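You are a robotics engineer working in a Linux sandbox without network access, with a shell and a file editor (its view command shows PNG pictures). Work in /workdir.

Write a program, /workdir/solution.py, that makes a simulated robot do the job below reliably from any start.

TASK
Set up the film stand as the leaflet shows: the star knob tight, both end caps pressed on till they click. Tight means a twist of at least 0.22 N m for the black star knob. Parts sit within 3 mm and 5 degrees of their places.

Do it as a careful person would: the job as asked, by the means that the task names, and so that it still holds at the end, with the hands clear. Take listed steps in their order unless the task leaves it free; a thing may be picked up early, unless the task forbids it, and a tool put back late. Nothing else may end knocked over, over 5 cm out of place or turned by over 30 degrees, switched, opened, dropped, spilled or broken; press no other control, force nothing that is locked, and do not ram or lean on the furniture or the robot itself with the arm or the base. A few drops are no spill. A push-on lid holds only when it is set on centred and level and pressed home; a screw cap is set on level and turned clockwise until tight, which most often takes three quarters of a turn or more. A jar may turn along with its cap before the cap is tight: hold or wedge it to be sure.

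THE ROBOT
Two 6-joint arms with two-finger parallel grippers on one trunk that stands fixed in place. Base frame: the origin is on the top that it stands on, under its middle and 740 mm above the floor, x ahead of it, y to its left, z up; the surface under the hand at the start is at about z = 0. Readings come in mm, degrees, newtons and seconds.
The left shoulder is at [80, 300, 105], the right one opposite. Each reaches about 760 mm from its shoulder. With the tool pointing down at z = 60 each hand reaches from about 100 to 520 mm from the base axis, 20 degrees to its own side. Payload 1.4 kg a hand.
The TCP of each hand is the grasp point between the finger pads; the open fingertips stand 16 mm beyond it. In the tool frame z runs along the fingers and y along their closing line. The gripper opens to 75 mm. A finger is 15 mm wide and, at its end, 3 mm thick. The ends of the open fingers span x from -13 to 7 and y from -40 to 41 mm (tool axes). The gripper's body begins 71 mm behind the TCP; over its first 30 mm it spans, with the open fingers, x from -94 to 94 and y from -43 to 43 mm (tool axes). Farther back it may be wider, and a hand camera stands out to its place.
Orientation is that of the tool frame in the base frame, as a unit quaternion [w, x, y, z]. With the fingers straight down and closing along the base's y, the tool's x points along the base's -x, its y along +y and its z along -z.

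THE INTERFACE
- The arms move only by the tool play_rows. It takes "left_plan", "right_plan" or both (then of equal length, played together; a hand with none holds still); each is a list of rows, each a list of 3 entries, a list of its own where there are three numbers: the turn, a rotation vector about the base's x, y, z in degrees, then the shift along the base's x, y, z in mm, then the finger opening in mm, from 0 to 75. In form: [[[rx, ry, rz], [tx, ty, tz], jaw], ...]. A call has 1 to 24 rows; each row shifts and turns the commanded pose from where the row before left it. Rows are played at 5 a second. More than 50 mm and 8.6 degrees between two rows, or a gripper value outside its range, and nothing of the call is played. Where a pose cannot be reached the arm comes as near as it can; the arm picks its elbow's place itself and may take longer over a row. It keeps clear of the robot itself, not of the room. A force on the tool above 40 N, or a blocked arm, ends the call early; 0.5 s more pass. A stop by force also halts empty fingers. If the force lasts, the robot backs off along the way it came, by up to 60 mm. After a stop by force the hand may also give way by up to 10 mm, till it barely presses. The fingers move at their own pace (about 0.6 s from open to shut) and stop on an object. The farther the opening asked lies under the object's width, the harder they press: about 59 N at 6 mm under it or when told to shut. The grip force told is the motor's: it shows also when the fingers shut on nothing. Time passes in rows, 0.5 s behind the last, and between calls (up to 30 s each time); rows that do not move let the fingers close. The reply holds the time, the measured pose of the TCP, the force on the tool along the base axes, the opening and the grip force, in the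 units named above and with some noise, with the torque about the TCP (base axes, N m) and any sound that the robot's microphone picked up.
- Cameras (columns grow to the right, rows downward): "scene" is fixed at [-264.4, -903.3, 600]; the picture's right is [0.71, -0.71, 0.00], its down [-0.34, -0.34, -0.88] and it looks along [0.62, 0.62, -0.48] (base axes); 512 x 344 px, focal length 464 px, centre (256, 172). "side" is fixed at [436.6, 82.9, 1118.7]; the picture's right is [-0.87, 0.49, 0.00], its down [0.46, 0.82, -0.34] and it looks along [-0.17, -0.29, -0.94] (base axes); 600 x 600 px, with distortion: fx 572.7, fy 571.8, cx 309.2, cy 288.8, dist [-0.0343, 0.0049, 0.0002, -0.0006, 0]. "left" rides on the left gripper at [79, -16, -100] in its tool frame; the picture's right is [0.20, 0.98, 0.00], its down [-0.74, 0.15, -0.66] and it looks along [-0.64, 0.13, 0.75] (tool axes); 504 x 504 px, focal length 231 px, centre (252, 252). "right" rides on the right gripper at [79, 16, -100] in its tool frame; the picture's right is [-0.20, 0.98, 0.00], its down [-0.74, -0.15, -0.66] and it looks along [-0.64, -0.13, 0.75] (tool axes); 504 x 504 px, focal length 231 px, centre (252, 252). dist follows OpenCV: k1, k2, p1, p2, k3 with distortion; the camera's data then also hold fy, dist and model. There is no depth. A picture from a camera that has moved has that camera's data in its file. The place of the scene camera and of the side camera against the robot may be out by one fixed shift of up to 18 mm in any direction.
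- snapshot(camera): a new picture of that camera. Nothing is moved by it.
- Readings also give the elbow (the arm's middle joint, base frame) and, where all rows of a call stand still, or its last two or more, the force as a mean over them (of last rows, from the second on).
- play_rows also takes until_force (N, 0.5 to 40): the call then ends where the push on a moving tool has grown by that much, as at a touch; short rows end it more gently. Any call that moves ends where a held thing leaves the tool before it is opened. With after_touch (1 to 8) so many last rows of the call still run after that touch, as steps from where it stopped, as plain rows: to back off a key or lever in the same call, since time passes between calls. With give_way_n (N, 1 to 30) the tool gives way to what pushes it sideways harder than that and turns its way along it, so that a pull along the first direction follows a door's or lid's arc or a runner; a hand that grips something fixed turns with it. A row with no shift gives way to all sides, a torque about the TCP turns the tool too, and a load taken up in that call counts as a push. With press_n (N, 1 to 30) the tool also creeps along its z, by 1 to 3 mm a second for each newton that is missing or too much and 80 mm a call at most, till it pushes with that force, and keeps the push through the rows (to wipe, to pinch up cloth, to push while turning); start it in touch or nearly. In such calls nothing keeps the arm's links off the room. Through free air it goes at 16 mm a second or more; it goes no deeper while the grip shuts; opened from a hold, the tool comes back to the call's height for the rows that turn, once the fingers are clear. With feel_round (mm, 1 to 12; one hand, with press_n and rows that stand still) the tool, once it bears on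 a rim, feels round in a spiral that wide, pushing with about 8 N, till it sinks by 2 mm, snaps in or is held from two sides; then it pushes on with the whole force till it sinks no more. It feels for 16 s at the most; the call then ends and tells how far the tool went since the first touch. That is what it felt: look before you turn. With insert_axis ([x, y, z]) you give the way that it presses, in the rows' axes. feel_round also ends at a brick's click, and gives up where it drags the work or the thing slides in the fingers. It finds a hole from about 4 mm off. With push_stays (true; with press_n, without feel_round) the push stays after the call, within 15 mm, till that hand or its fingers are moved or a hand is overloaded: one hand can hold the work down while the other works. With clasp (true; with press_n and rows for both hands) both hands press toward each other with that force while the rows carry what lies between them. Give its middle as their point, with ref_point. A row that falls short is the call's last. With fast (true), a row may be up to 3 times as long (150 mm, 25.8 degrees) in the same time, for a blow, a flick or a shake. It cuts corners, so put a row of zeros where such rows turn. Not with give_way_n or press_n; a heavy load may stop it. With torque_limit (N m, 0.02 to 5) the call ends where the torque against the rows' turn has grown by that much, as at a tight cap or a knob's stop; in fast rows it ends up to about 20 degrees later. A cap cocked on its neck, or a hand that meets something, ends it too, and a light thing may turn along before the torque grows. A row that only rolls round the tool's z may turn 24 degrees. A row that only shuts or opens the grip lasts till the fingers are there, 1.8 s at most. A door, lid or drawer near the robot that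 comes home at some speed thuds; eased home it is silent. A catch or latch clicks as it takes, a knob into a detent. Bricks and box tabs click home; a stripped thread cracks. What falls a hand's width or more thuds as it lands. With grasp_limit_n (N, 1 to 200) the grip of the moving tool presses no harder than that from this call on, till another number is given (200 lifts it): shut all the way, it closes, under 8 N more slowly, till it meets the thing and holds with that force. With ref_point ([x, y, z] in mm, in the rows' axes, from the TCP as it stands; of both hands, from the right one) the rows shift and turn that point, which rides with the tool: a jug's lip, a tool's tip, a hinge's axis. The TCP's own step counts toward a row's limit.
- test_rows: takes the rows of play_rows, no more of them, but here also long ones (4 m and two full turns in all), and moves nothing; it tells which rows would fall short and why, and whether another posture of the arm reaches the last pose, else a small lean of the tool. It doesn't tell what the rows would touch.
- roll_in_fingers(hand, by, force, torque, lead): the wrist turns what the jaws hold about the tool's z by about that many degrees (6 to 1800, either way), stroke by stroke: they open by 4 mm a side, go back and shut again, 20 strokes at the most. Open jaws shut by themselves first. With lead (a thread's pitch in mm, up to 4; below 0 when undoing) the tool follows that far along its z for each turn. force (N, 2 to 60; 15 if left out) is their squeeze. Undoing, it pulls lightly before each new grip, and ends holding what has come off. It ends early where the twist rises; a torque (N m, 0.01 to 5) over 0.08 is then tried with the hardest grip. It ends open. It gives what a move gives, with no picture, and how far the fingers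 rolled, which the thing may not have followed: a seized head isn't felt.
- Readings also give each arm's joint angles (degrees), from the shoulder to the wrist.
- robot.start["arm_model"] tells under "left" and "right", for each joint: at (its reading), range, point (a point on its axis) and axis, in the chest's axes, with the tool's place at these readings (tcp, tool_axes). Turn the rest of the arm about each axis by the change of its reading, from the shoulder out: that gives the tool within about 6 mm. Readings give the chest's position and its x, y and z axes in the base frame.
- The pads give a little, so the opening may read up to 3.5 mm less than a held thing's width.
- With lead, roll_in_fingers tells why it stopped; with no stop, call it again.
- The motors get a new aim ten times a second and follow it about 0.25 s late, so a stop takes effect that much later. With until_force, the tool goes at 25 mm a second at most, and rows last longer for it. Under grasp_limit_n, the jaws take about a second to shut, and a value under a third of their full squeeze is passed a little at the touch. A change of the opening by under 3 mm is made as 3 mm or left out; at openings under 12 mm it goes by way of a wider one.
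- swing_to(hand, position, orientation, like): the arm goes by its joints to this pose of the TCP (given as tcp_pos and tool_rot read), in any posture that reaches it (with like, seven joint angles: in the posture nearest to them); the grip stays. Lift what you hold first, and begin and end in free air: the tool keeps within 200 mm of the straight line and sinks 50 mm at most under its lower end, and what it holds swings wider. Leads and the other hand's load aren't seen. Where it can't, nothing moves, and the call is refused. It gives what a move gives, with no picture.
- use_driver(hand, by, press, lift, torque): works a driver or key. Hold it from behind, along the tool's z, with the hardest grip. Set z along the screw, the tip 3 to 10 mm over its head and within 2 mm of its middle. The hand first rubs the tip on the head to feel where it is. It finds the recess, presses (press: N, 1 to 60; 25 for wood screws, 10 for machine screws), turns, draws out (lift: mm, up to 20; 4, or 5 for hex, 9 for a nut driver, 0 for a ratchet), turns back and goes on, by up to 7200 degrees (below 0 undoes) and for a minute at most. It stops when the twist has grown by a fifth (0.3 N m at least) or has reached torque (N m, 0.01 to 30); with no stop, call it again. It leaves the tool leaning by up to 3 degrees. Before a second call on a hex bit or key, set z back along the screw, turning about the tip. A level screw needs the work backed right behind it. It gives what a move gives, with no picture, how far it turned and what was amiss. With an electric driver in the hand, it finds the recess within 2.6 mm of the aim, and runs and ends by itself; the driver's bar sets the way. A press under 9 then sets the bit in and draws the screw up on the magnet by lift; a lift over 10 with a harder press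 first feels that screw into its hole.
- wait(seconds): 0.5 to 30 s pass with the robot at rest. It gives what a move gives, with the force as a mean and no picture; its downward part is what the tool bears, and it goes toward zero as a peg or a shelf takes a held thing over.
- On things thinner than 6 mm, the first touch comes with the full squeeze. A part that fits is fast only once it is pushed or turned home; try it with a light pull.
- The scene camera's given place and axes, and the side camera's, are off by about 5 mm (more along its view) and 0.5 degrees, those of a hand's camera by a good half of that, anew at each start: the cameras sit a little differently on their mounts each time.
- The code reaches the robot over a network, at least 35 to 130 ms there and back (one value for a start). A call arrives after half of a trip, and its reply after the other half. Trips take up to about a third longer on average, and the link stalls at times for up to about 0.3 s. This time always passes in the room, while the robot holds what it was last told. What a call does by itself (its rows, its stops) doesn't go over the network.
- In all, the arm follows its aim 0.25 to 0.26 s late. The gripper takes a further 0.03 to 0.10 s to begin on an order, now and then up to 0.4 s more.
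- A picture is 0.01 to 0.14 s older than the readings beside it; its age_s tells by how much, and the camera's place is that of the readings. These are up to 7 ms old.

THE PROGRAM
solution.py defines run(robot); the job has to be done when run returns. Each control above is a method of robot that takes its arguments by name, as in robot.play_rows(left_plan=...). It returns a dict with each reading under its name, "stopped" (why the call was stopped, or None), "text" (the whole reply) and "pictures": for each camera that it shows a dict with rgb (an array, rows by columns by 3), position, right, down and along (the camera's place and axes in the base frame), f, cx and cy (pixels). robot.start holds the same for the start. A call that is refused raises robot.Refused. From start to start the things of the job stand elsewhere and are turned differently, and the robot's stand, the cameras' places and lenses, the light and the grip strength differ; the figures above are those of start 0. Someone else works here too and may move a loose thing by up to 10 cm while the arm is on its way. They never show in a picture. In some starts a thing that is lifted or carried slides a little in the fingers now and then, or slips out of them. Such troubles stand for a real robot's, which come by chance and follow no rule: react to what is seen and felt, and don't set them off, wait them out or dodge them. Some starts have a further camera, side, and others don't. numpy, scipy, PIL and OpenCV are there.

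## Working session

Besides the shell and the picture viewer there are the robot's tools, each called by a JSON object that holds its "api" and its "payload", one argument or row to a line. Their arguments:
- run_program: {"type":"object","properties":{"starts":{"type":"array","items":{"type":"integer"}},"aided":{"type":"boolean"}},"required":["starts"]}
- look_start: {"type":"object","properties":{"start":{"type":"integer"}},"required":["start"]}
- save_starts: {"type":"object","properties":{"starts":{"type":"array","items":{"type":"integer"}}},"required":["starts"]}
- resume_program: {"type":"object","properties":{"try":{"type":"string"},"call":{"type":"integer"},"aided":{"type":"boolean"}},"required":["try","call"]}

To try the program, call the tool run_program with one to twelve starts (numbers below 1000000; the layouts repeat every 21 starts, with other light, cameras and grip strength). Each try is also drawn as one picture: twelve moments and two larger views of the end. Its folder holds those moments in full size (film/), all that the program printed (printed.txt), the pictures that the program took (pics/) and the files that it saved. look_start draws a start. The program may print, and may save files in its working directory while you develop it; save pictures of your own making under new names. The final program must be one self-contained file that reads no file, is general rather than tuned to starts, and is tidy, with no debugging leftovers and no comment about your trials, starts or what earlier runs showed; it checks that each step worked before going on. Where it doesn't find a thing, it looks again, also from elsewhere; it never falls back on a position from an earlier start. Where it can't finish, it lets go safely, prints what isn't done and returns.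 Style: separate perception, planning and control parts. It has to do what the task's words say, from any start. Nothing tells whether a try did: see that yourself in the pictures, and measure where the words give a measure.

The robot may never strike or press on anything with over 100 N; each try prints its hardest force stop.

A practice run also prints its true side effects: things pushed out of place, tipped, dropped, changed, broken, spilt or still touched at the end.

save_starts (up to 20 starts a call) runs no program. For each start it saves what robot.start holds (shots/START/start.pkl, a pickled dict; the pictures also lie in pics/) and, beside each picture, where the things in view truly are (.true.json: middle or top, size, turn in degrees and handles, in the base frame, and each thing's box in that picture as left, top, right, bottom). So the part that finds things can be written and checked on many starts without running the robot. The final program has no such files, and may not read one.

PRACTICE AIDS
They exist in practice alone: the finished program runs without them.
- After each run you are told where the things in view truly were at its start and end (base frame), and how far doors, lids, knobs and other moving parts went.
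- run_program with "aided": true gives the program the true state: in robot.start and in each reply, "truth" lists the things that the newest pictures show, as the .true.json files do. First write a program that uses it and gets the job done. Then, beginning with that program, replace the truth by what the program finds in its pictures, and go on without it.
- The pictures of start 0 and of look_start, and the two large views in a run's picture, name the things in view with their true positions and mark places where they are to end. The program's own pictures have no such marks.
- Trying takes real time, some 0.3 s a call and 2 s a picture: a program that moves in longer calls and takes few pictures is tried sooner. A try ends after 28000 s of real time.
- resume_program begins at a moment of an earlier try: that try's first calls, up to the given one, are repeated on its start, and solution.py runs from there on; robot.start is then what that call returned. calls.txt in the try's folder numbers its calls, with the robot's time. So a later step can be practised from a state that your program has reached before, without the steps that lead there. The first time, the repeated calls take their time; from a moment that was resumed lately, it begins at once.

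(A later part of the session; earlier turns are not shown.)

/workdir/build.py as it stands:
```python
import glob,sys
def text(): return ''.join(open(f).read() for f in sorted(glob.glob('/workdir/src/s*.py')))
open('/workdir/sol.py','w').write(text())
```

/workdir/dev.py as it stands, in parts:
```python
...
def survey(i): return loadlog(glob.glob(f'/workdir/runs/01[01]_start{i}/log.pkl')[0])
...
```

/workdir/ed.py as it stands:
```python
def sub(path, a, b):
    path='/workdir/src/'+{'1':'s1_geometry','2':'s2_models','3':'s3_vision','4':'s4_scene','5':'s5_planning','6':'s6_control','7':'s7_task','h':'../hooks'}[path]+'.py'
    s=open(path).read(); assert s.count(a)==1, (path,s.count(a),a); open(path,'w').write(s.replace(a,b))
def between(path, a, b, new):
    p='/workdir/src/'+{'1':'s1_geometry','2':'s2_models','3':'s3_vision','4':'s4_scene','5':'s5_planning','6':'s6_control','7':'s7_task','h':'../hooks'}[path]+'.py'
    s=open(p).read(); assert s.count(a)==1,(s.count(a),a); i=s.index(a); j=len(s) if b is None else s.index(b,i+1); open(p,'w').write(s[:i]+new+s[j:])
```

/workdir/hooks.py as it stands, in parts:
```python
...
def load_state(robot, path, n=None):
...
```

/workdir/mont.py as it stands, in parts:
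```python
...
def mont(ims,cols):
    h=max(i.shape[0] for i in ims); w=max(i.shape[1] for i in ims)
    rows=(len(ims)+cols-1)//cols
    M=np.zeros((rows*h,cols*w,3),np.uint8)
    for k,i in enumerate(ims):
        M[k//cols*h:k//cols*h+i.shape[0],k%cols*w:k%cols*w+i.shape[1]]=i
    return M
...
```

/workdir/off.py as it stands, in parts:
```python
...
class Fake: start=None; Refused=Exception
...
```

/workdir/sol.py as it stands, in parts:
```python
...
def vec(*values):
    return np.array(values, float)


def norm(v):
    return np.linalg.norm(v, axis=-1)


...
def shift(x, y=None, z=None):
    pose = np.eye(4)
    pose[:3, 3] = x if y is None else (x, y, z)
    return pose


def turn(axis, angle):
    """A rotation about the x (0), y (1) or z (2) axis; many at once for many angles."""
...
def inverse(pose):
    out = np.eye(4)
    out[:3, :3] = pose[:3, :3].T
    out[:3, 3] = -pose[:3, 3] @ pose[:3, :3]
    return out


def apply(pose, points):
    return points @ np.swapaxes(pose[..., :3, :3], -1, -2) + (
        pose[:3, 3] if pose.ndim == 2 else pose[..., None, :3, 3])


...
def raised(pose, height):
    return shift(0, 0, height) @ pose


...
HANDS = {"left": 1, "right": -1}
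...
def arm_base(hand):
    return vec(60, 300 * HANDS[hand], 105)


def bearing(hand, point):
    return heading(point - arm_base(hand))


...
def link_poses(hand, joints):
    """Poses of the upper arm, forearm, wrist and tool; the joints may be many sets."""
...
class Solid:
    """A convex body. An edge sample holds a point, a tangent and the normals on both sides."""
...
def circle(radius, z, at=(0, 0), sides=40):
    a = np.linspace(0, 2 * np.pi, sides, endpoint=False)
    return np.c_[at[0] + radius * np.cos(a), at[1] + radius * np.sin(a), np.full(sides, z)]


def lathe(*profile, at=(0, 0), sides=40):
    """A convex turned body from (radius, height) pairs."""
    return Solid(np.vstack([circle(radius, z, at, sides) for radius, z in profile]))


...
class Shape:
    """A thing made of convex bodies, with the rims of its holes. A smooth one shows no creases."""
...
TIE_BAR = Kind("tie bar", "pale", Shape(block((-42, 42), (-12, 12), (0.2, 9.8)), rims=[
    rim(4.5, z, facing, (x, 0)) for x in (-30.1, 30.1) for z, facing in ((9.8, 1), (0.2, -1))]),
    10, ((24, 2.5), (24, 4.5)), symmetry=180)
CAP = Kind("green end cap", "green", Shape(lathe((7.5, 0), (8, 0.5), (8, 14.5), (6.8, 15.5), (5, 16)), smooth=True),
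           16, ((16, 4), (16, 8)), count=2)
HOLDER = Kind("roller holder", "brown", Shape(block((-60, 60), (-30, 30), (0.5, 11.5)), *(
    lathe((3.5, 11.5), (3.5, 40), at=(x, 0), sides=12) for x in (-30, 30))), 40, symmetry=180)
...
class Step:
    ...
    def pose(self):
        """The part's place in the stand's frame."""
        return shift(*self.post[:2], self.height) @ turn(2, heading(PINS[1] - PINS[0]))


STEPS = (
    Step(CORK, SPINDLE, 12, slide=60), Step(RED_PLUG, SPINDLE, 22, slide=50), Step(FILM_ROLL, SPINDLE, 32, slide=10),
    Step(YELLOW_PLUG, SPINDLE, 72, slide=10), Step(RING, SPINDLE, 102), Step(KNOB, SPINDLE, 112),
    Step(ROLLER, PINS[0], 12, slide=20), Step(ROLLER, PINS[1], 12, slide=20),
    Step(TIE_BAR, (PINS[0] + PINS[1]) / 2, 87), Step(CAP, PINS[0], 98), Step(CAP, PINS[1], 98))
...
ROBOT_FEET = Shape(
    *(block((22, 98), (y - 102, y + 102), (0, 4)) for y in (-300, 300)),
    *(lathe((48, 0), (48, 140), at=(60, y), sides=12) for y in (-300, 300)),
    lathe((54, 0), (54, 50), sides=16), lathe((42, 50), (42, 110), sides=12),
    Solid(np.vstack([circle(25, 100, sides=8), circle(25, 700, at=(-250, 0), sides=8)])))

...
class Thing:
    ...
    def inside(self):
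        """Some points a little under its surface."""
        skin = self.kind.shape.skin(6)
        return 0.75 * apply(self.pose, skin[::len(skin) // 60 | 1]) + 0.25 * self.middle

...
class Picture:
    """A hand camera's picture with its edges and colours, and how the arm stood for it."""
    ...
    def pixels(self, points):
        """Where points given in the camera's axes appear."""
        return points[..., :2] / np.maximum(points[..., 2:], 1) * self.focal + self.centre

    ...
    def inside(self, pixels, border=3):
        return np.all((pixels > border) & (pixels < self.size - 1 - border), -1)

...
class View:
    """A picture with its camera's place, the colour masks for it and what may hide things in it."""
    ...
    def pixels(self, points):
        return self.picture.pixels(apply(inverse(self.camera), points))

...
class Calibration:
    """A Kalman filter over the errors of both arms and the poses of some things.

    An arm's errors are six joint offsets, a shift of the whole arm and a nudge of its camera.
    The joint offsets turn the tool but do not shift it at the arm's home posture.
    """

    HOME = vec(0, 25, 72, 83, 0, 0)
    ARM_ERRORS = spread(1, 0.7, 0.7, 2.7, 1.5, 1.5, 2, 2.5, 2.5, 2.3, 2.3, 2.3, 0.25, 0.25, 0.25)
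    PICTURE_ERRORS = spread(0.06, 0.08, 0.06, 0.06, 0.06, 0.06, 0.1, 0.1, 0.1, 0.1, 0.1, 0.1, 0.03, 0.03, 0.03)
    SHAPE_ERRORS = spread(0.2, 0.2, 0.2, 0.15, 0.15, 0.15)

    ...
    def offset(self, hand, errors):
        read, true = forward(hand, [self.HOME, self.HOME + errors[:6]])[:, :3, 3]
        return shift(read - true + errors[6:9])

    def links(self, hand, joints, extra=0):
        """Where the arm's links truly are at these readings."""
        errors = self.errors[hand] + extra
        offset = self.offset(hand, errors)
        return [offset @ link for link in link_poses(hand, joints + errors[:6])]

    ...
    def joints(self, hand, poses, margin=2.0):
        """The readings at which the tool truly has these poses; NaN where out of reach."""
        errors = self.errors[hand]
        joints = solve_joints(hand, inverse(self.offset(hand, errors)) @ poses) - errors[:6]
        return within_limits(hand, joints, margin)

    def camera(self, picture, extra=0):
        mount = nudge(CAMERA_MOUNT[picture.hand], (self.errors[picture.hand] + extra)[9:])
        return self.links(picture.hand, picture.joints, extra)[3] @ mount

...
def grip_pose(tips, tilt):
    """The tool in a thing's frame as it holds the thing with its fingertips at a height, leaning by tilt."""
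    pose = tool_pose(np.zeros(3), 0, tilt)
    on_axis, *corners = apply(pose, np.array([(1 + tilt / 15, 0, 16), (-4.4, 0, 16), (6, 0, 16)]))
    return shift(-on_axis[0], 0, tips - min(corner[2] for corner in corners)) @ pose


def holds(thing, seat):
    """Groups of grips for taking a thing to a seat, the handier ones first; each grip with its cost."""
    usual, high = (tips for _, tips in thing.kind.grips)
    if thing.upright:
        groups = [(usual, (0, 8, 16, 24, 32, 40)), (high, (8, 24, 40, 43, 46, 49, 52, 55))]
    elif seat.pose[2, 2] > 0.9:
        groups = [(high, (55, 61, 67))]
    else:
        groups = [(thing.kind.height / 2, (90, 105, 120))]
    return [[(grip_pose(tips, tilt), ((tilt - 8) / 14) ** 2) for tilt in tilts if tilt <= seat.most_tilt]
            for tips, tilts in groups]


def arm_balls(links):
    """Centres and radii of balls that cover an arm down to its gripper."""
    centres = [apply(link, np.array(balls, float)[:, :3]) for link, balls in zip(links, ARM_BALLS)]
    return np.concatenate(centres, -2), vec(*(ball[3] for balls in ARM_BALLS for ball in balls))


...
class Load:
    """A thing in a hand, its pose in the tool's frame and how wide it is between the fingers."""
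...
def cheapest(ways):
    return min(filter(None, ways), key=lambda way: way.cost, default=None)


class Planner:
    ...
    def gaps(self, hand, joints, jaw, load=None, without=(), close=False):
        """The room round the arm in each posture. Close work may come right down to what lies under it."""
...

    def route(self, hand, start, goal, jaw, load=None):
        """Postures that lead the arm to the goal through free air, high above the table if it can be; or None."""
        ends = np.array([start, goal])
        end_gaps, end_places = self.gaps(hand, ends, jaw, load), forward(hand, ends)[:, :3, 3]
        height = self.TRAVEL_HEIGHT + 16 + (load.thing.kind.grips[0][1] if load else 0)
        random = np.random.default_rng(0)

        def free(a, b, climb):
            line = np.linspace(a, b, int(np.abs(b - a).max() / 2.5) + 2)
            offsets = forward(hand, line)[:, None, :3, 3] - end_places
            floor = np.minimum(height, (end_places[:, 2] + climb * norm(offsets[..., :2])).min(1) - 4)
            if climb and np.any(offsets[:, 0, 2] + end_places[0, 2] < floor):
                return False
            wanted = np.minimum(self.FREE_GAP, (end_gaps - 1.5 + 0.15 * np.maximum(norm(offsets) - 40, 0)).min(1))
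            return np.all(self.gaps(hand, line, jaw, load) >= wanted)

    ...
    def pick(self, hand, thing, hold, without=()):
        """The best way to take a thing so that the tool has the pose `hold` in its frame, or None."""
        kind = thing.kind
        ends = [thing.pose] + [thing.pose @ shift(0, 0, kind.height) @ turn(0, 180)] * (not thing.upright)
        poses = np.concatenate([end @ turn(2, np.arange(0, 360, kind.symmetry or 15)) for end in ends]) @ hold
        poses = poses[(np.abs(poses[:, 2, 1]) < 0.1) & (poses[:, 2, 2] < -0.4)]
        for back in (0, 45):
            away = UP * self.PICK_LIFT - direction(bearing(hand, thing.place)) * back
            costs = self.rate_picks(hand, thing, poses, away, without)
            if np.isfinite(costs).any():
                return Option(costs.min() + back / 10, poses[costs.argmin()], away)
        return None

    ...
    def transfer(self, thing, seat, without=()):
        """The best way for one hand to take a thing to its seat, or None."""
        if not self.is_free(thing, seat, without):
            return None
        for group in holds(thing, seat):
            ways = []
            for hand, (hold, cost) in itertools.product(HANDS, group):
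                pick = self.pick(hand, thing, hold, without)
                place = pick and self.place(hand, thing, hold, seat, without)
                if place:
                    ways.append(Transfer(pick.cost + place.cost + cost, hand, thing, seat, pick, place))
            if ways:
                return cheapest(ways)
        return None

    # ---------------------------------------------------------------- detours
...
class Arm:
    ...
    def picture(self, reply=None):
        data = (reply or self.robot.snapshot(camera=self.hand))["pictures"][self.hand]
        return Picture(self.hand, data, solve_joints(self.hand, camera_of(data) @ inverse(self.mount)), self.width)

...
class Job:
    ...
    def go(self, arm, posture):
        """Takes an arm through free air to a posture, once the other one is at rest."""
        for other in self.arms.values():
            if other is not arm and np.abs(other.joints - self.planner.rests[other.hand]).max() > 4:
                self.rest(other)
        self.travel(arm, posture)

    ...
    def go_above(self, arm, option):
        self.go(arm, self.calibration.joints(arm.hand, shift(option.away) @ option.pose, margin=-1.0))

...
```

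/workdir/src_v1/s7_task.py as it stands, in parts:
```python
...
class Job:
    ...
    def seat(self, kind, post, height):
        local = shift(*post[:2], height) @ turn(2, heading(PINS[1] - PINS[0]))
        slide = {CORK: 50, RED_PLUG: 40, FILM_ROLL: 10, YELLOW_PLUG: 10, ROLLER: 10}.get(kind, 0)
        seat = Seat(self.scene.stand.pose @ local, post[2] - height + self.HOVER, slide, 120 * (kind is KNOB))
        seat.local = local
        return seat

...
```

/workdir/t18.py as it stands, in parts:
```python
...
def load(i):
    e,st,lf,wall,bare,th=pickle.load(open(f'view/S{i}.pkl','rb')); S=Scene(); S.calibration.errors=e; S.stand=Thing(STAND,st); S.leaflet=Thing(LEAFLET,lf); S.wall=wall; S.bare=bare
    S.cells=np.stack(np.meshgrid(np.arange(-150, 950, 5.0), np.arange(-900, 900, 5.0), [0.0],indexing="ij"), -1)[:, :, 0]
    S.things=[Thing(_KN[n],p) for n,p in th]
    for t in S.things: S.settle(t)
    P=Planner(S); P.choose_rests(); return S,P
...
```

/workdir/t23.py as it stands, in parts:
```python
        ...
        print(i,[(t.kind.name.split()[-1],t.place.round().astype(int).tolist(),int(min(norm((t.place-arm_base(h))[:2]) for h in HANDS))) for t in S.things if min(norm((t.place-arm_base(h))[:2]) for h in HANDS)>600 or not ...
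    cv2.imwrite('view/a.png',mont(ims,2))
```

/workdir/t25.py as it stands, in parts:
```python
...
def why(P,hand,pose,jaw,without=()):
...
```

```bash
cd /workdir && cat > t26.py <<'E'
from t25 import *
for i in range(21):
    S,P=load(i); C=S.calibration
    print(i,[C.offset(h,C.errors[h])[:3,3].round().astype(int).tolist() for h in HANDS],C.errors['left'][:6].round(1),C.errors['right'][:6].round(1))
import glob
for r in sorted(glob.glob('runs/027*')):
    f=sorted(glob.glob(r+'/state*.pkl'),key=lambda s:int(s.split('state')[-1][:-4]))[-1]
    J,_=load_state(Fake(),f); C=J.calibration
    print(r,[C.offset(h,C.errors[h])[:3,3].round().astype(int).tolist() for h in HANDS],C.errors['left'][:6].round(1),C.errors['right'][:6].round(1))
E
python -W ignore t26.py
```

```text
0 [[-7, 3, 4], [8, -1, 1]] [-1.1  0.6  0.2 -1.6  1.7  1.8] [-0.3 -0.2 -0.2  1.9  0.9 -1. ]
1 [[14, -5, -1], [2, -6, 2]] [-0.4  0.  -0.1  3.5  2.4  0.5] [ 0.6  0.2  0.1  0.4  0.2 -3.7]
2 [[16, -2, 1], [9, -1, 0]] [ 0.2  0.1 -0.   3.6  1.2  1.3] [ 1.2  0.3  0.1  2.3 -2.1  0.2]
3 [[-12, -1, 3], [13, -7, 1]] [-0.3  0.2 -0.2 -2.6  0.8 -0.1] [-0.   0.2  0.1  2.9  1.1 -4.9]
4 [[-20, 0, 2], [-12, -1, 0]] [-0.8  0.1 -0.2 -4.4  0.6 -0.2] [ 0.6 -0.  -0.  -3.  -0.2 -1.5]
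5 [[-15, -1, 3], [-5, -4, 2]] [ 0.2  0.  -0.2 -3.4 -0.8 -2.1] [ 0.9  0.1 -0.1 -1.  -0.5 -0.2]
6 [[3, 0, 1], [9, -3, 1]] [ 0.1  0.1 -0.1  0.8 -0.9 -0.9] [-0.1  0.  -0.2  2.3  1.2 -0.8]
7 [[7, -4, 0], [12, 2, 1]] [-0.  -0.2 -0.2  1.8  1.  -1.8] [ 1.   0.4  0.2  2.8 -1.8  2.1]
8 [[-11, 6, 2], [-4, 1, -1]] [-0.7 -0.  -0.2 -2.5 -0.8  2.2] [ 1.1 -0.   0.  -1.  -1.5  0.5]
9 [[-5, 1, 2], [-1, 0, 1]] [-0.3  0.  -0.2 -1.1  0.4  1. ] [ 1.   0.1 -0.1 -0.1 -2.3 -0.7]
10 [[5, 2, 3], [17, 0, -1]] [-1.5  0.8  0.4  1.2  2.   0.1] [-0.6 -0.2 -0.1  4.   1.4  1.2]
11 [[3, -2, 3], [-7, -3, 1]] [ 0.8  0.  -0.3  0.9 -0.6  2. ] [ 0.8  0.1 -0.1 -1.4 -0.4  0.2]
12 [[1, -2, 3], [12, 1, -2]] [-0.3  0.  -0.2  0.2  2.3  2.9] [ 1.8  0.5  0.4  2.9 -3.1  2.2]
13 [[-6, 1, 5], [-11, 2, 2]] [ 0.4  0.3 -0.2 -1.2 -0.7  1.9] [ 0.6  0.1 -0.3 -2.2 -1.8 -0.3]
14 [[-19, 5, 1], [3, 2, 0]] [-0.5 -0.1 -0.2 -4.4 -1.1 -0.4] [ 0.  -0.2 -0.3  1.   0.2  1.3]
15 [[4, 0, 1], [-13, -6, 4]] [-0.6 -0.1 -0.2  1.1  0.3  0.6] [ 1.7  0.4 -0.1 -2.9 -1.2 -2.2]
16 [[5, 6, 1], [8, 2, -1]] [-0.6 -0.1 -0.2  1.3  0.9  6.1] [ 0.6  0.1  0.2  2.  -2.4 -2.4]
17 [[-8, 7, 2], [8, -2, 0]] [-0.3  0.1 -0.  -1.8 -1.3  2.5] [ 0.2 -0.3 -0.2  2.2 -0.7 -4.1]
18 [[8, 4, -1], [2, 0, 2]] [ 0.1 -0.3 -0.2  2.2 -1.2  1.2] [ 0.7  0.2 -0.2  0.8 -2.2 -3. ]
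19 [[4, -2, -1], [1, -1, 0]] [-0.2 -0.4 -0.3  1.2  0.5 -2. ] [ 1.   0.  -0.1  0.3 -1.3 -0.2]
20 [[6, -1, 1], [3, 3, 3]] [-0.6 -0.  -0.3  1.8  1.1 -3.4] [-0.2  0.1 -0.2  0.8 -0.6  0.7]
runs/027_start21 [[-6, 2, 2], [6, -2, -1]] [-1.1  0.3  0.1 -1.4  1.6  1.4] [-0.1  0.5 -0.7  1.9  0.5 -1.4]
runs/027_start22 [[14, -4, -3], [3, -4, 1]] [-0.4  0.2 -0.3  3.4  2.4  0.3] [-0.   0.1 -0.2  0.9  0.4 -3.3]
runs/027_start23 [[13, -2, -4], [9, -2, -1]] [-0.1  0.3 -1.1  4.1  1.6  1.7] [ 1.3  0.3  0.2  2.1 -2.3 -0. ]
runs/027_start24 [[-13, -3, 1], [13, -6, -1]] [ 0.1  0.2 -0.4 -2.4  0.5 -1. ] [-0.5  0.4  0.2  2.8  1.1 -4.7]
runs/027_start25 [[-18, 0, 4], [-14, -2, 6]] [-0.3  0.1  0.  -4.3  0.4 -0.5] [-0.4  0.6  0.2 -3.3  0.5 -0.7]
runs/027_start26 [[-16, 0, 1], [-4, -3, 0]] [-0.1  0.2 -0.5 -3.4 -0.4 -1.6] [ 0.9 -0.1 -0.1 -0.9 -0.6 -0.2]
```

```bash
cd /workdir && cat dev.py | head -40; cat > t27.py <<'E'
import dev
from t18 import *
ims=[]
for i in (4,10,14):
    S,P=load(i); ps=dev.survey(i)
    best=[]
    for p in ps:
        p=Picture(p.hand,dict(rgb=p.rgb,f=p.focal,cx=p.centre[0]+.5,cy=p.centre[1]+.5),p.joints,p.jaw)
        v=View(p,S.calibration.camera(p),None)
        for h in HANDS:
            b=arm_base(h)*(1,1,0); px=v.pixels(b[None])[0]; loc=apply(inverse(v.camera),b)
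            if p.inside(px,40) and px[1]<300 and loc[2]>0: best.append((norm(loc),h,v))
    for h in HANDS:
        b=sorted([x for x in best if x[1]==h],key=lambda x:x[0])[:1]
        for d,_,v in b:
            m=v.pixels(arm_base(h)[None]*(1,1,0))[0]; k=270/(140*231/d)
            M=np.float32([[k,0,270-k*m[0]],[0,k,270-k*m[1]]]); im=cv2.warpAffine((255*(v.picture.rgb[...,::-1]/255)**.6).astype(np.uint8),M,(540,540),flags=cv2.INTER_CUBIC)
            f=lambda X:((v.pixels(X)-m)*k+270).astype(np.int32)
            off=S.calibration.offset(h,S.calibration.errors[h])[:3,3]
            for s in ROBOT_FEET.solids[:2]+ROBOT_FEET.solids[4:5]:
                cv2.polylines(im,[cv2.convexHull(f(s.corners))],True,(255,0,255))
            for s in ROBOT_FEET.solids[:2]: cv2.polylines(im,[cv2.convexHull(f(s.corners+off))],True,(0,255,255))
            cv2.putText(im,f'{i} {h} by {v.picture.hand} {off.round()}',(5,20),0,.6,(0,0,255),2); ims.append(im)
cv2.imwrite('view/a.png',mont(ims,3))
E
python -W ignore t27.py
```

```text
import build,pickle,glob,sys,time
from sol import *
from kin import q2R
from mont import mont
from truth import truth
np.set_printoptions(suppress=True,precision=2,linewidth=200)
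def campose(d):
    C=np.array([d['right'],d['down'],d['along']]).T; u,_,v=np.linalg.svd(C); T=np.eye(4); T[:3,:3]=u@v; T[:3,3]=d['position']; return T
def toolpose(r,h):
    W=np.eye(4); W[:3,:3]=q2R(r[h+'_tool_rot']); W[:3,3]=r[h+'_tcp_pos']; return W
def loadlog(f):
    log=pickle.load(open(f,'rb')); st=log[0][1]; M={h:inverse(toolpose(st,h))@campose(st['pictures'][h]) for h in HANDS}; out=[]; last=st
    for tag,r,_ in log:
        if 'left_tcp_pos' in r: last=r
        for h in HANDS:
            if h in r.get('pictures',{}):
                d=r['pictures'][h]; out.append(Picture(h,d,solve_joints(h,campose(d)@inverse(M[h])),last[h+'_gripper_width']))
    return out
def survey(i): return loadlog(glob.glob(f'/workdir/runs/01[01]_start{i}/log.pkl')[0])
def draw(view,shape,pose,k=4,pad=14,size=None,im=None):
    o=Outline(view,shape,pose,most=300)
    if len(o.pixels)==0: return np.zeros((50,50,3),np.uint8)
    lo=np.maximum(o.pixels.min(0)-pad,0).astype(int); hi=np.minimum(o.pixels.max(0)+pad,503).astype(int)
    if size: k=size/max(hi-lo)
    c=cv2.resize(view.picture.rgb[lo[1]:hi[1],lo[0]:hi[0],::-1],None,fx=k,fy=k,interpolation=cv2.INTER_CUBIC)
    for p,ou in zip(o.pixels,o.outer): cv2.circle(c,tuple((((p-lo+.5)*k-.5)*16).astype(int).tolist()),14,(255,0,255) if ou else (255,255,0),-1,cv2.LINE_AA,4)
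    return c
```

View /workdir/view/a.png

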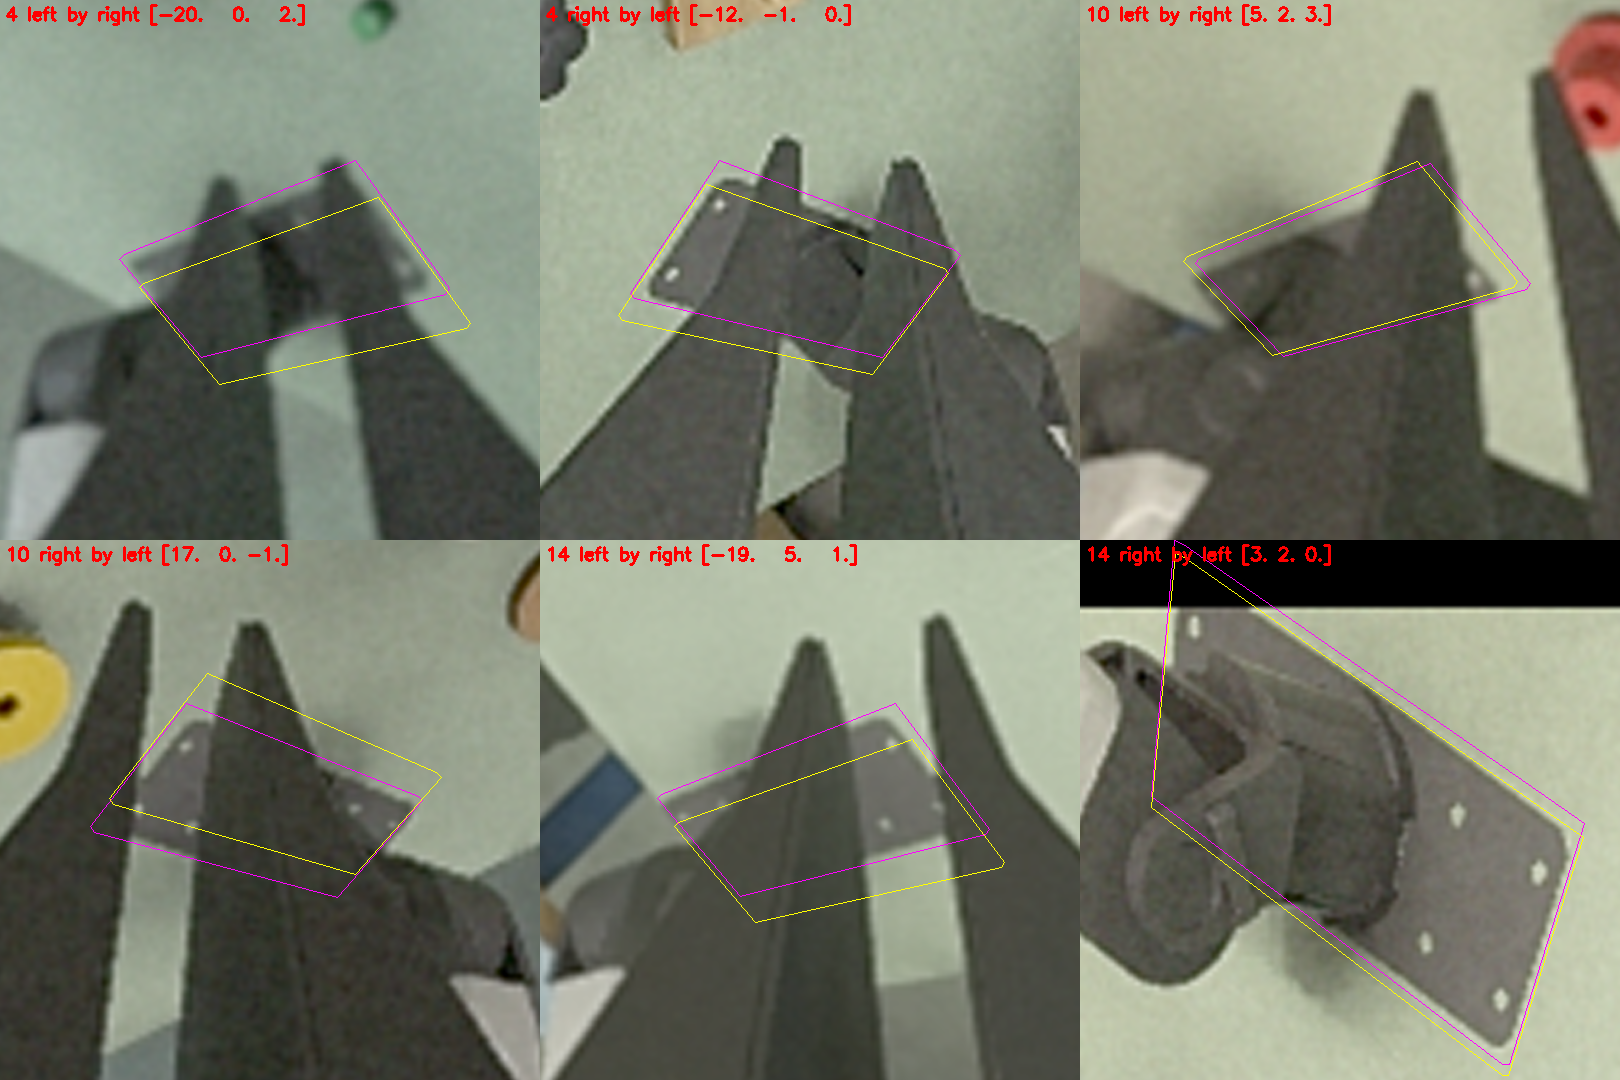

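```bash
cd /workdir && cat > t27.py <<'E'
import dev
from t18 import *
ims=[]
POLE=Shape(lathe((50, 0), (50, 42), sides=16), lathe((40, 42), (40, 75),(28,100), sides=12),Solid(np.vstack([circle(20, 90, sides=8), circle(20, 700, at=(-250, 0), sides=8)])))
for i in (4,9,14):
    S,P=load(i); ps=dev.survey(i)
    best=[]
    for p in ps:
        p=Picture(p.hand,dict(rgb=p.rgb,f=p.focal,cx=p.centre[0]+.5,cy=p.centre[1]+.5),p.joints,p.jaw)
        v=View(p,S.calibration.camera(p),None)
        b=vec(0,0,50); px=v.pixels(b[None])[0]; loc=apply(inverse(v.camera),b)
        if p.inside(px,40) and px[1]<270 and loc[2]>0: best.append((norm(loc),p.hand,v))
    for h in HANDS:
        for d,_,v in sorted([x for x in best if x[1]==h],key=lambda x:x[0])[:1]:
            m=v.pixels(vec(0,0,70)[None])[0]; k=270/(140*231/d)
            M=np.float32([[k,0,270-k*m[0]],[0,k,270-k*m[1]]]); im=cv2.warpAffine((255*(v.picture.rgb[...,::-1]/255)**.6).astype(np.uint8),M,(540,540),flags=cv2.INTER_CUBIC)
            f=lambda X:((v.pixels(X)-m)*k+270).astype(np.int32)
            for s in ROBOT_FEET.solids[4:6]: cv2.polylines(im,[cv2.convexHull(f(s.corners))],True,(255,0,255))
            for s in POLE.solids[:2]: cv2.polylines(im,[cv2.convexHull(f(s.corners))],True,(0,255,255))
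            cv2.polylines(im,[cv2.convexHull(f(np.vstack([circle(20, 90, sides=8), circle(20, 300, at=(-250*210/610, 0), sides=8)])))],True,(0,255,255))
            ims.append(im)
cv2.imwrite('view/a.png',mont(ims,3))
E
python -W ignore t27.py
```

```text
(no output)
```

View /workdir/view/a.png

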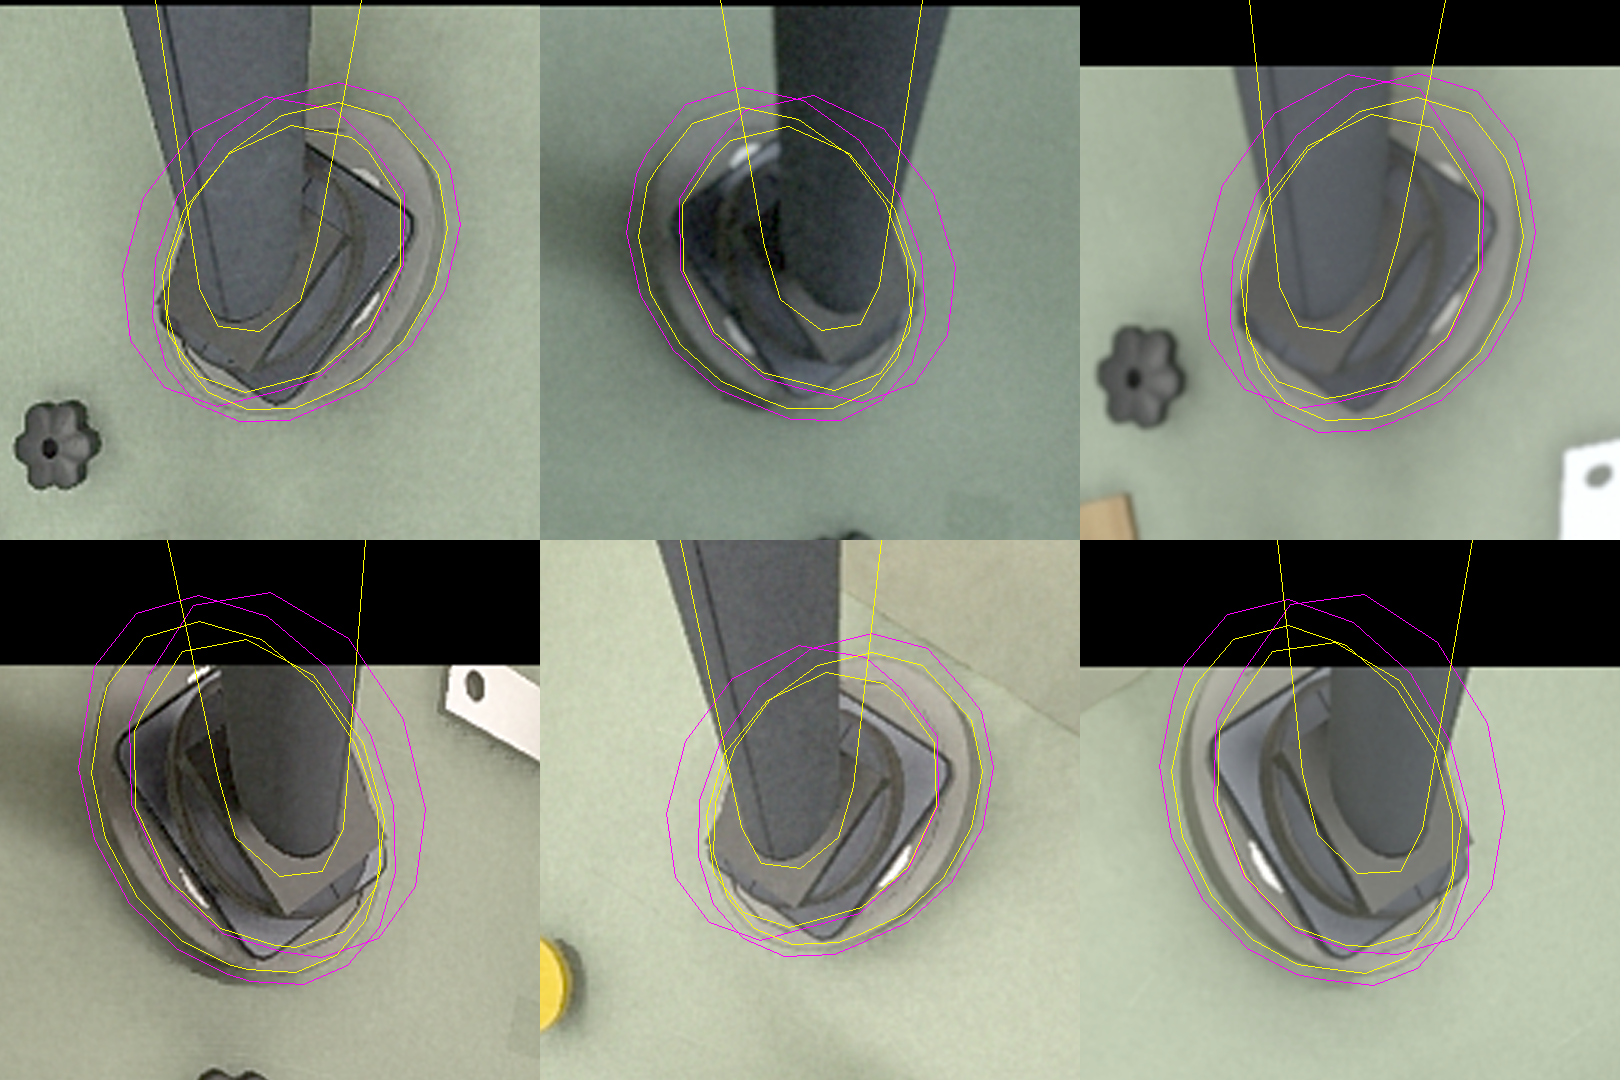

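```bash
cd /workdir
python - <<'E'
from ed import *
sub('2','''    *(lathe((48, 0), (48, 140), at=(60, y), sides=12) for y in (-300, 300)),
    lathe((54, 0), (54, 50), sides=16), lathe((42, 50), (42, 110), sides=12),
    Solid(np.vstack([circle(25, 100, sides=8), circle(25, 700, at=(-250, 0), sides=8)])))''',
'''    *(lathe((36, 0), (48, 60), (48, 140), at=(60, y), sides=12) for y in (-300, 300)),
    lathe((51, 0), (51, 42), sides=16), lathe((46, 42), (46, 56), (31, 100), sides=12),
    Solid(np.vstack([circle(23, 95, at=(4, 0), sides=8), circle(28, 700, at=(-235, 0), sides=8)])))''')
sub('4','''        """Where the arm's links truly are at these readings."""
        errors = self.errors[hand] + extra
        offset = self.offset(hand, errors)
        return [offset @ link for link in link_poses(hand, joints + errors[:6])]''',
'''        """Where the arm's links truly are at these readings. The upper arm stays on its base."""
        errors = self.errors[hand] + extra
        offset, (upper, *others) = self.offset(hand, errors), link_poses(hand, joints + errors[:6])
        return [upper] + [offset @ link for link in others]''')
sub('4','''An arm's errors are six joint offsets, a shift of the whole arm and a nudge of its camera.''','''An arm's errors are six joint offsets, a shift of its readings and a nudge of its camera.''')
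between('5','def holds(thing, seat):','def arm_balls','''def holds(thing, seat):
    """Groups of grips for taking a thing to a seat, the handier ones first; each grip with its cost."""
    def grips(tips, tilts, aside=0):
        return [(shift(aside, 0, 0) @ grip_pose(tips, tilt), ((tilt - 8) / 14) ** 2)
                for tilt in tilts if tilt <= seat.most_tilt]

    usual, high = (tips for _, tips in thing.kind.grips)
    if thing.upright:
        off_middle = [grip for aside in (-22, 22) for grip in grips(usual, range(-16, 41, 8), aside)]
        return [grips(usual, range(0, 41, 8)),
                grips(high, (8, 24, 40, 43, 46, 49, 51, 53, 55)) + grips(usual, (-8, -16, -24, -32)),
                off_middle * (thing.kind is TIE_BAR)]
    if seat.pose[2, 2] > 0.9:
        return [grips(high, (55, 61, 67))]
    return [grips(share * thing.kind.height, (75, 90, 98, 106, 120, 132)) for share in (0.5, 0.25, 0.75)]


''')
sub('5','''        ends = [thing.pose] + [thing.pose @ shift(0, 0, kind.height) @ turn(0, 180)] * (not thing.upright)
''','''        ends = [thing.pose] + [thing.pose @ shift(0, 0, kind.height) @ turn(0, 180)] * (not thing.upright)
        if not thing.shows_yaw:
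            ends = [shift(thing.place) @ turn(2, bearing(hand, thing.place))]
''')
sub('5','''    def route(self, hand, start, goal, jaw, load=None):''','''    def route(self, hand, start, goal, jaw, load=None, without=()):''')
sub('5','self.gaps(hand, ends, jaw, load), forward','self.gaps(hand, ends, jaw, load, without), forward')
sub('5','np.all(self.gaps(hand, line, jaw, load) >= wanted)','np.all(self.gaps(hand, line, jaw, load, without) >= wanted)')
sub('5','''            if ways:
                return cheapest(ways)
        return None
''','''            for way in sorted(ways, key=lambda way: way.cost)[:5]:
                if self.is_passable(way, without):
                    return way
        return None

    def above(self, hand, option):
        """The posture from which an option's straight approach begins."""
        return self.calibration.joints(hand, shift(option.away) @ option.pose, margin=-1.0)

    def is_passable(self, way, without):
        """Whether the arm can get from its rest to the thing, and with the thing to its seat."""
        hand, thing = way.hand, way.thing
        first, second = self.above(hand, way.pick), self.above(hand, way.place)
        load = Load(thing, inverse(way.pick.pose) @ thing.pose, thing.kind.grips[0][0])
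        return (self.route(hand, self.rests[hand], first, thing.kind.opening, without=without)
                and self.route(hand, first, second, load.width, load, (thing, *without)))
''')
sub('7','self.go(arm, self.calibration.joints(arm.hand, shift(option.away) @ option.pose, margin=-1.0))','self.go(arm, self.planner.above(arm.hand, option))')
E
python build.py; export OMP_NUM_THREADS=1 OPENBLAS_NUM_THREADS=1; (python -W ignore t18.py 7 9 >o1 2>&1 & python -W ignore t18.py 10 19 > o2 2>&1; wait); cat o1 o2
```

```text
7 [40, 0]  disl16 plul16 roll8 plul8 rinl8 knol32b rlrl8 rlrl8 barl0 capl8 capl8 22s
9 [60, 0]  disl8 plul16 roll8 plu>l40 plul8 rinl8 knol8 rlrl8 rlrl8 FAIL(tie bar) capl8 capr16 60s
10 [0, -60]  disr8 plur8 rolr8 plur8 rinr16 knor16 rlrr32b FAIL(white guide roller) barr8 capr8 capr8 109s
19 [40, -60]  rlr>l8 disl8 plu>l53:24b plul16 roll16 plu>l40:14b plul16 rinl16 knol24 rlrl8 rlrl16 barr32 capl8 capl8 37s
```

```bash
cd /workdir && cat > t26.py <<'E'
from t25 import *
S,P=load(10)
for step in STEPS[:7]:
    t=next(t for t in S.things if t.kind is step.kind and not t.fitted and t.upright); t.pose=S.stand.pose@step.pose; t.fitted=True
t=next(t for t in S.things if not t.upright)
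for tips in (37.5,19,12):
  for tilt in (90,98,106,112,120):
    o=P.pick('right',t,grip_pose(tips,tilt))
    ps=t.pose@turn(2,np.arange(0,360,15))@grip_pose(tips,tilt); ps=ps[(np.abs(ps[:,2,1])<.1)&(ps[:,2,2]<-.4)]
    for p in ps: print(tips,tilt,o and (o.cost,o.away),[why(P,'right',raised(p,h),39,[t]) for h in (0,50)])
S,P=load(9); t=next(t for t in S.things if t.kind is TIE_BAR); S.things=[x for x in S.things if x.kind in (TIE_BAR,CAP,HOLDER)]
for aside in (-22,0,22):
  for tilt in (-16,0,8,16,24,32):
    hold=shift(aside,0,0)@grip_pose(2.5,tilt); p=t.pose@hold; o=P.pick('left',t,hold)
    print(aside,tilt,o and (o.cost,o.away),[why(P,'left',raised(p,h),41,[t]) for h in (0,50)])
E
python -W ignore t26.py
```

```text
37.5 90 None [([27, -2, 129, 49, -1, 17], {'table': 11, 'stand': -6, 'ring': -10, 'plug': -9, 'roll': -14, 'knob': -16}), ([27, -5, 121, 61, -1, 17], {'stand': 3, 'ring': 7, 'plug': 11, 'knob': -7})]
37.5 98 None [([25, -10, 135, 43, 1, 19], {'table': 11, 'stand': 3, 'ring': -5, 'plug': -5, 'roll': -4, 'knob': -7}), ([25, -13, 126, 56, 1, 19], {'knob': 2})]
37.5 106 None [([22, -18, 141, 38, 5, 21], {'table': 12, 'own': 4, 'ring': 4, 'plug': -1, 'roll': 8, 'knob': 0}), ([22, -21, 132, 51, 5, 21], {})]
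37.5 112 None [([20, -25, 146, 35, 8, 23], {'table': 12, 'own': -1, 'plug': 7, 'knob': 9}), ([20, -27, 136, 48, 8, 23], {'own': 8})]
37.5 120 None [([16, -33, 152, 31, 13, 25], {'own': -1}), ([16, -35, 141, 44, 13, 25], {'own': -6})]
19 90 None [([26, -6, 133, 49, -1, 19], {'table': 11, 'stand': 9, 'ring': -2, 'plug': -7, 'roll': -11, 'knob': -7}), ([26, -9, 124, 61, -1, 19], {'stand': 12, 'knob': -4})]
19 98 None [([23, -14, 139, 44, 2, 21], {'table': 11, 'own': 3, 'ring': 10, 'plug': -1, 'roll': 1, 'knob': 5}), ([23, -17, 129, 57, 2, 21], {'knob': 5})]
19 106 None [([20, -23, 144, 40, 5, 24], {'table': 12, 'own': -8, 'plug': 10}), ([20, -25, 134, 53, 5, 24], {})]
19 112 None [([17, -29, 148, 38, 9, 26], {'table': 12, 'own': -11, 'feet': 9}), ([17, -31, 138, 50, 9, 26], {'own': 0, 'feet': 9})]
19 120 None [([12, -38, 153, 35, 15, 29], {'own': -11, 'feet': 4}), ([12, -39, 142, 48, 15, 29], {'own': -14, 'feet': 4})]
12 90 None [([25, -7, 134, 49, -1, 19], {'table': 11, 'ring': 5, 'plug': -5, 'roll': -5, 'knob': -2}), ([25, -11, 125, 62, -1, 19], {'knob': 0})]
12 98 None [([23, -16, 140, 45, 2, 22], {'table': 11, 'own': -1, 'plug': 6, 'roll': 5, 'knob': 12}), ([23, -19, 130, 58, 2, 22], {'knob': 10})]
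12 106 None [([19, -24, 145, 41, 6, 25], {'table': 12, 'own': -12, 'feet': 10}), ([19, -27, 135, 54, 6, 25], {'own': 10, 'feet': 10})]
12 112 None [([16, -31, 149, 39, 9, 27], {'table': 12, 'own': -14, 'feet': 6}), ([16, -33, 138, 52, 9, 27], {'own': -2, 'feet': 6})]
12 120 None [([10, -39, 154, 37, 16, 31], {'own': -13, 'feet': 1}), ([10, -41, 143, 49, 16, 31], {'own': -15, 'feet': 1})]
-22 -16 None [([-110, 1, 135, 60, 6, -25], {'table': 2, 'own': 4, 'feet': -25}), ([-110, -4, 127, 73, 6, -25], {'feet': -33})]
-22 0 None [([-103, -16, 144, 53, 0, -33], {'table': 3, 'own': -13, 'feet': -1}), ([-103, -20, 134, 67, 0, -33], {'own': 7})]
-22 8 None [([-98, -24, 148, 51, -5, -37], {'table': 3, 'own': -14, 'feet': -1}), ([-98, -27, 138, 64, -5, -37], {'own': 2, 'feet': 3})]
-22 16 None [([-92, -32, 151, 50, -11, -43], {'table': 2, 'own': -12, 'feet': 1}), ([-92, -34, 141, 63, -11, -43], {'own': -6, 'feet': 1})]
-22 24 None [([-84, -39, 155, 50, -19, -49], {'table': 3, 'own': -11, 'feet': 2}), ([-84, -41, 144, 62, -19, -49], {'own': -10, 'feet': 2})]
-22 32 None [([-73, -44, 158, 51, -28, -58], {'table': 3, 'own': -10, 'feet': 5}), ([-73, -45, 147, 63, -28, -58], {'own': -12, 'feet': 5})]
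0 -16 None [([-112, 5, 130, 61, 6, -23], {'table': 3, 'feet': -25}), ([-112, 0, 123, 73, 6, -23], {'feet': -40})]
0 0 None [([-106, -11, 140, 52, 0, -29], {'table': 3, 'own': -8, 'feet': -15}), ([-106, -15, 131, 65, 0, -29], {'own': 9, 'feet': -7})]
0 8 None [([-103, -19, 145, 49, -5, -33], {'table': 2, 'own': -16, 'feet': -1}), ([-103, -23, 135, 62, -5, -33], {'own': 5, 'feet': 8})]
0 16 None [([-97, -27, 149, 46, -10, -37], {'table': 2, 'own': -15, 'feet': -1}), ([-97, -30, 139, 59, -10, -37], {'own': -7, 'feet': 1})]
0 24 None [([-91, -35, 154, 45, -17, -42], {'table': 2, 'own': -13, 'feet': -1}), ([-91, -37, 143, 58, -17, -42], {'own': -15, 'feet': -1})]
0 32 None [([-82, -41, 157, 44, -25, -49], {'table': 2, 'own': -8, 'feet': 3}), ([-82, -43, 146, 57, -25, -49], {'own': -17, 'feet': 1})]
22 -16 None [([-114, 10, 125, 61, 5, -21], {'table': 2, 'feet': -26}), ([-114, 5, 118, 73, 5, -21], {'feet': -33})]
22 0 None [([-109, -6, 136, 51, 0, -27], {'table': 2, 'own': 1, 'feet': -31}), ([-109, -10, 128, 64, 0, -27], {'feet': -28})]
22 8 None [([-106, -14, 142, 47, -4, -29], {'table': 3, 'own': -12, 'feet': -9}), ([-106, -18, 132, 60, -4, -29], {'feet': -2})]
22 16 None [([-102, -22, 147, 43, -9, -33], {'table': 3, 'own': -16, 'feet': 3}), ([-102, -26, 137, 57, -9, -33], {'own': -1, 'feet': 3})]
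22 24 None [([-97, -30, 152, 40, -15, -37], {'table': 3, 'own': -14, 'feet': -1}), ([-97, -33, 141, 54, -15, -37], {'own': -13, 'feet': -1})]
22 32 None [([-90, -37, 156, 38, -22, -41], {'table': 3, 'own': -11, 'feet': 0}), ([-90, -40, 146, 51, -22, -41], {'own': -18, 'feet': -1})]
```

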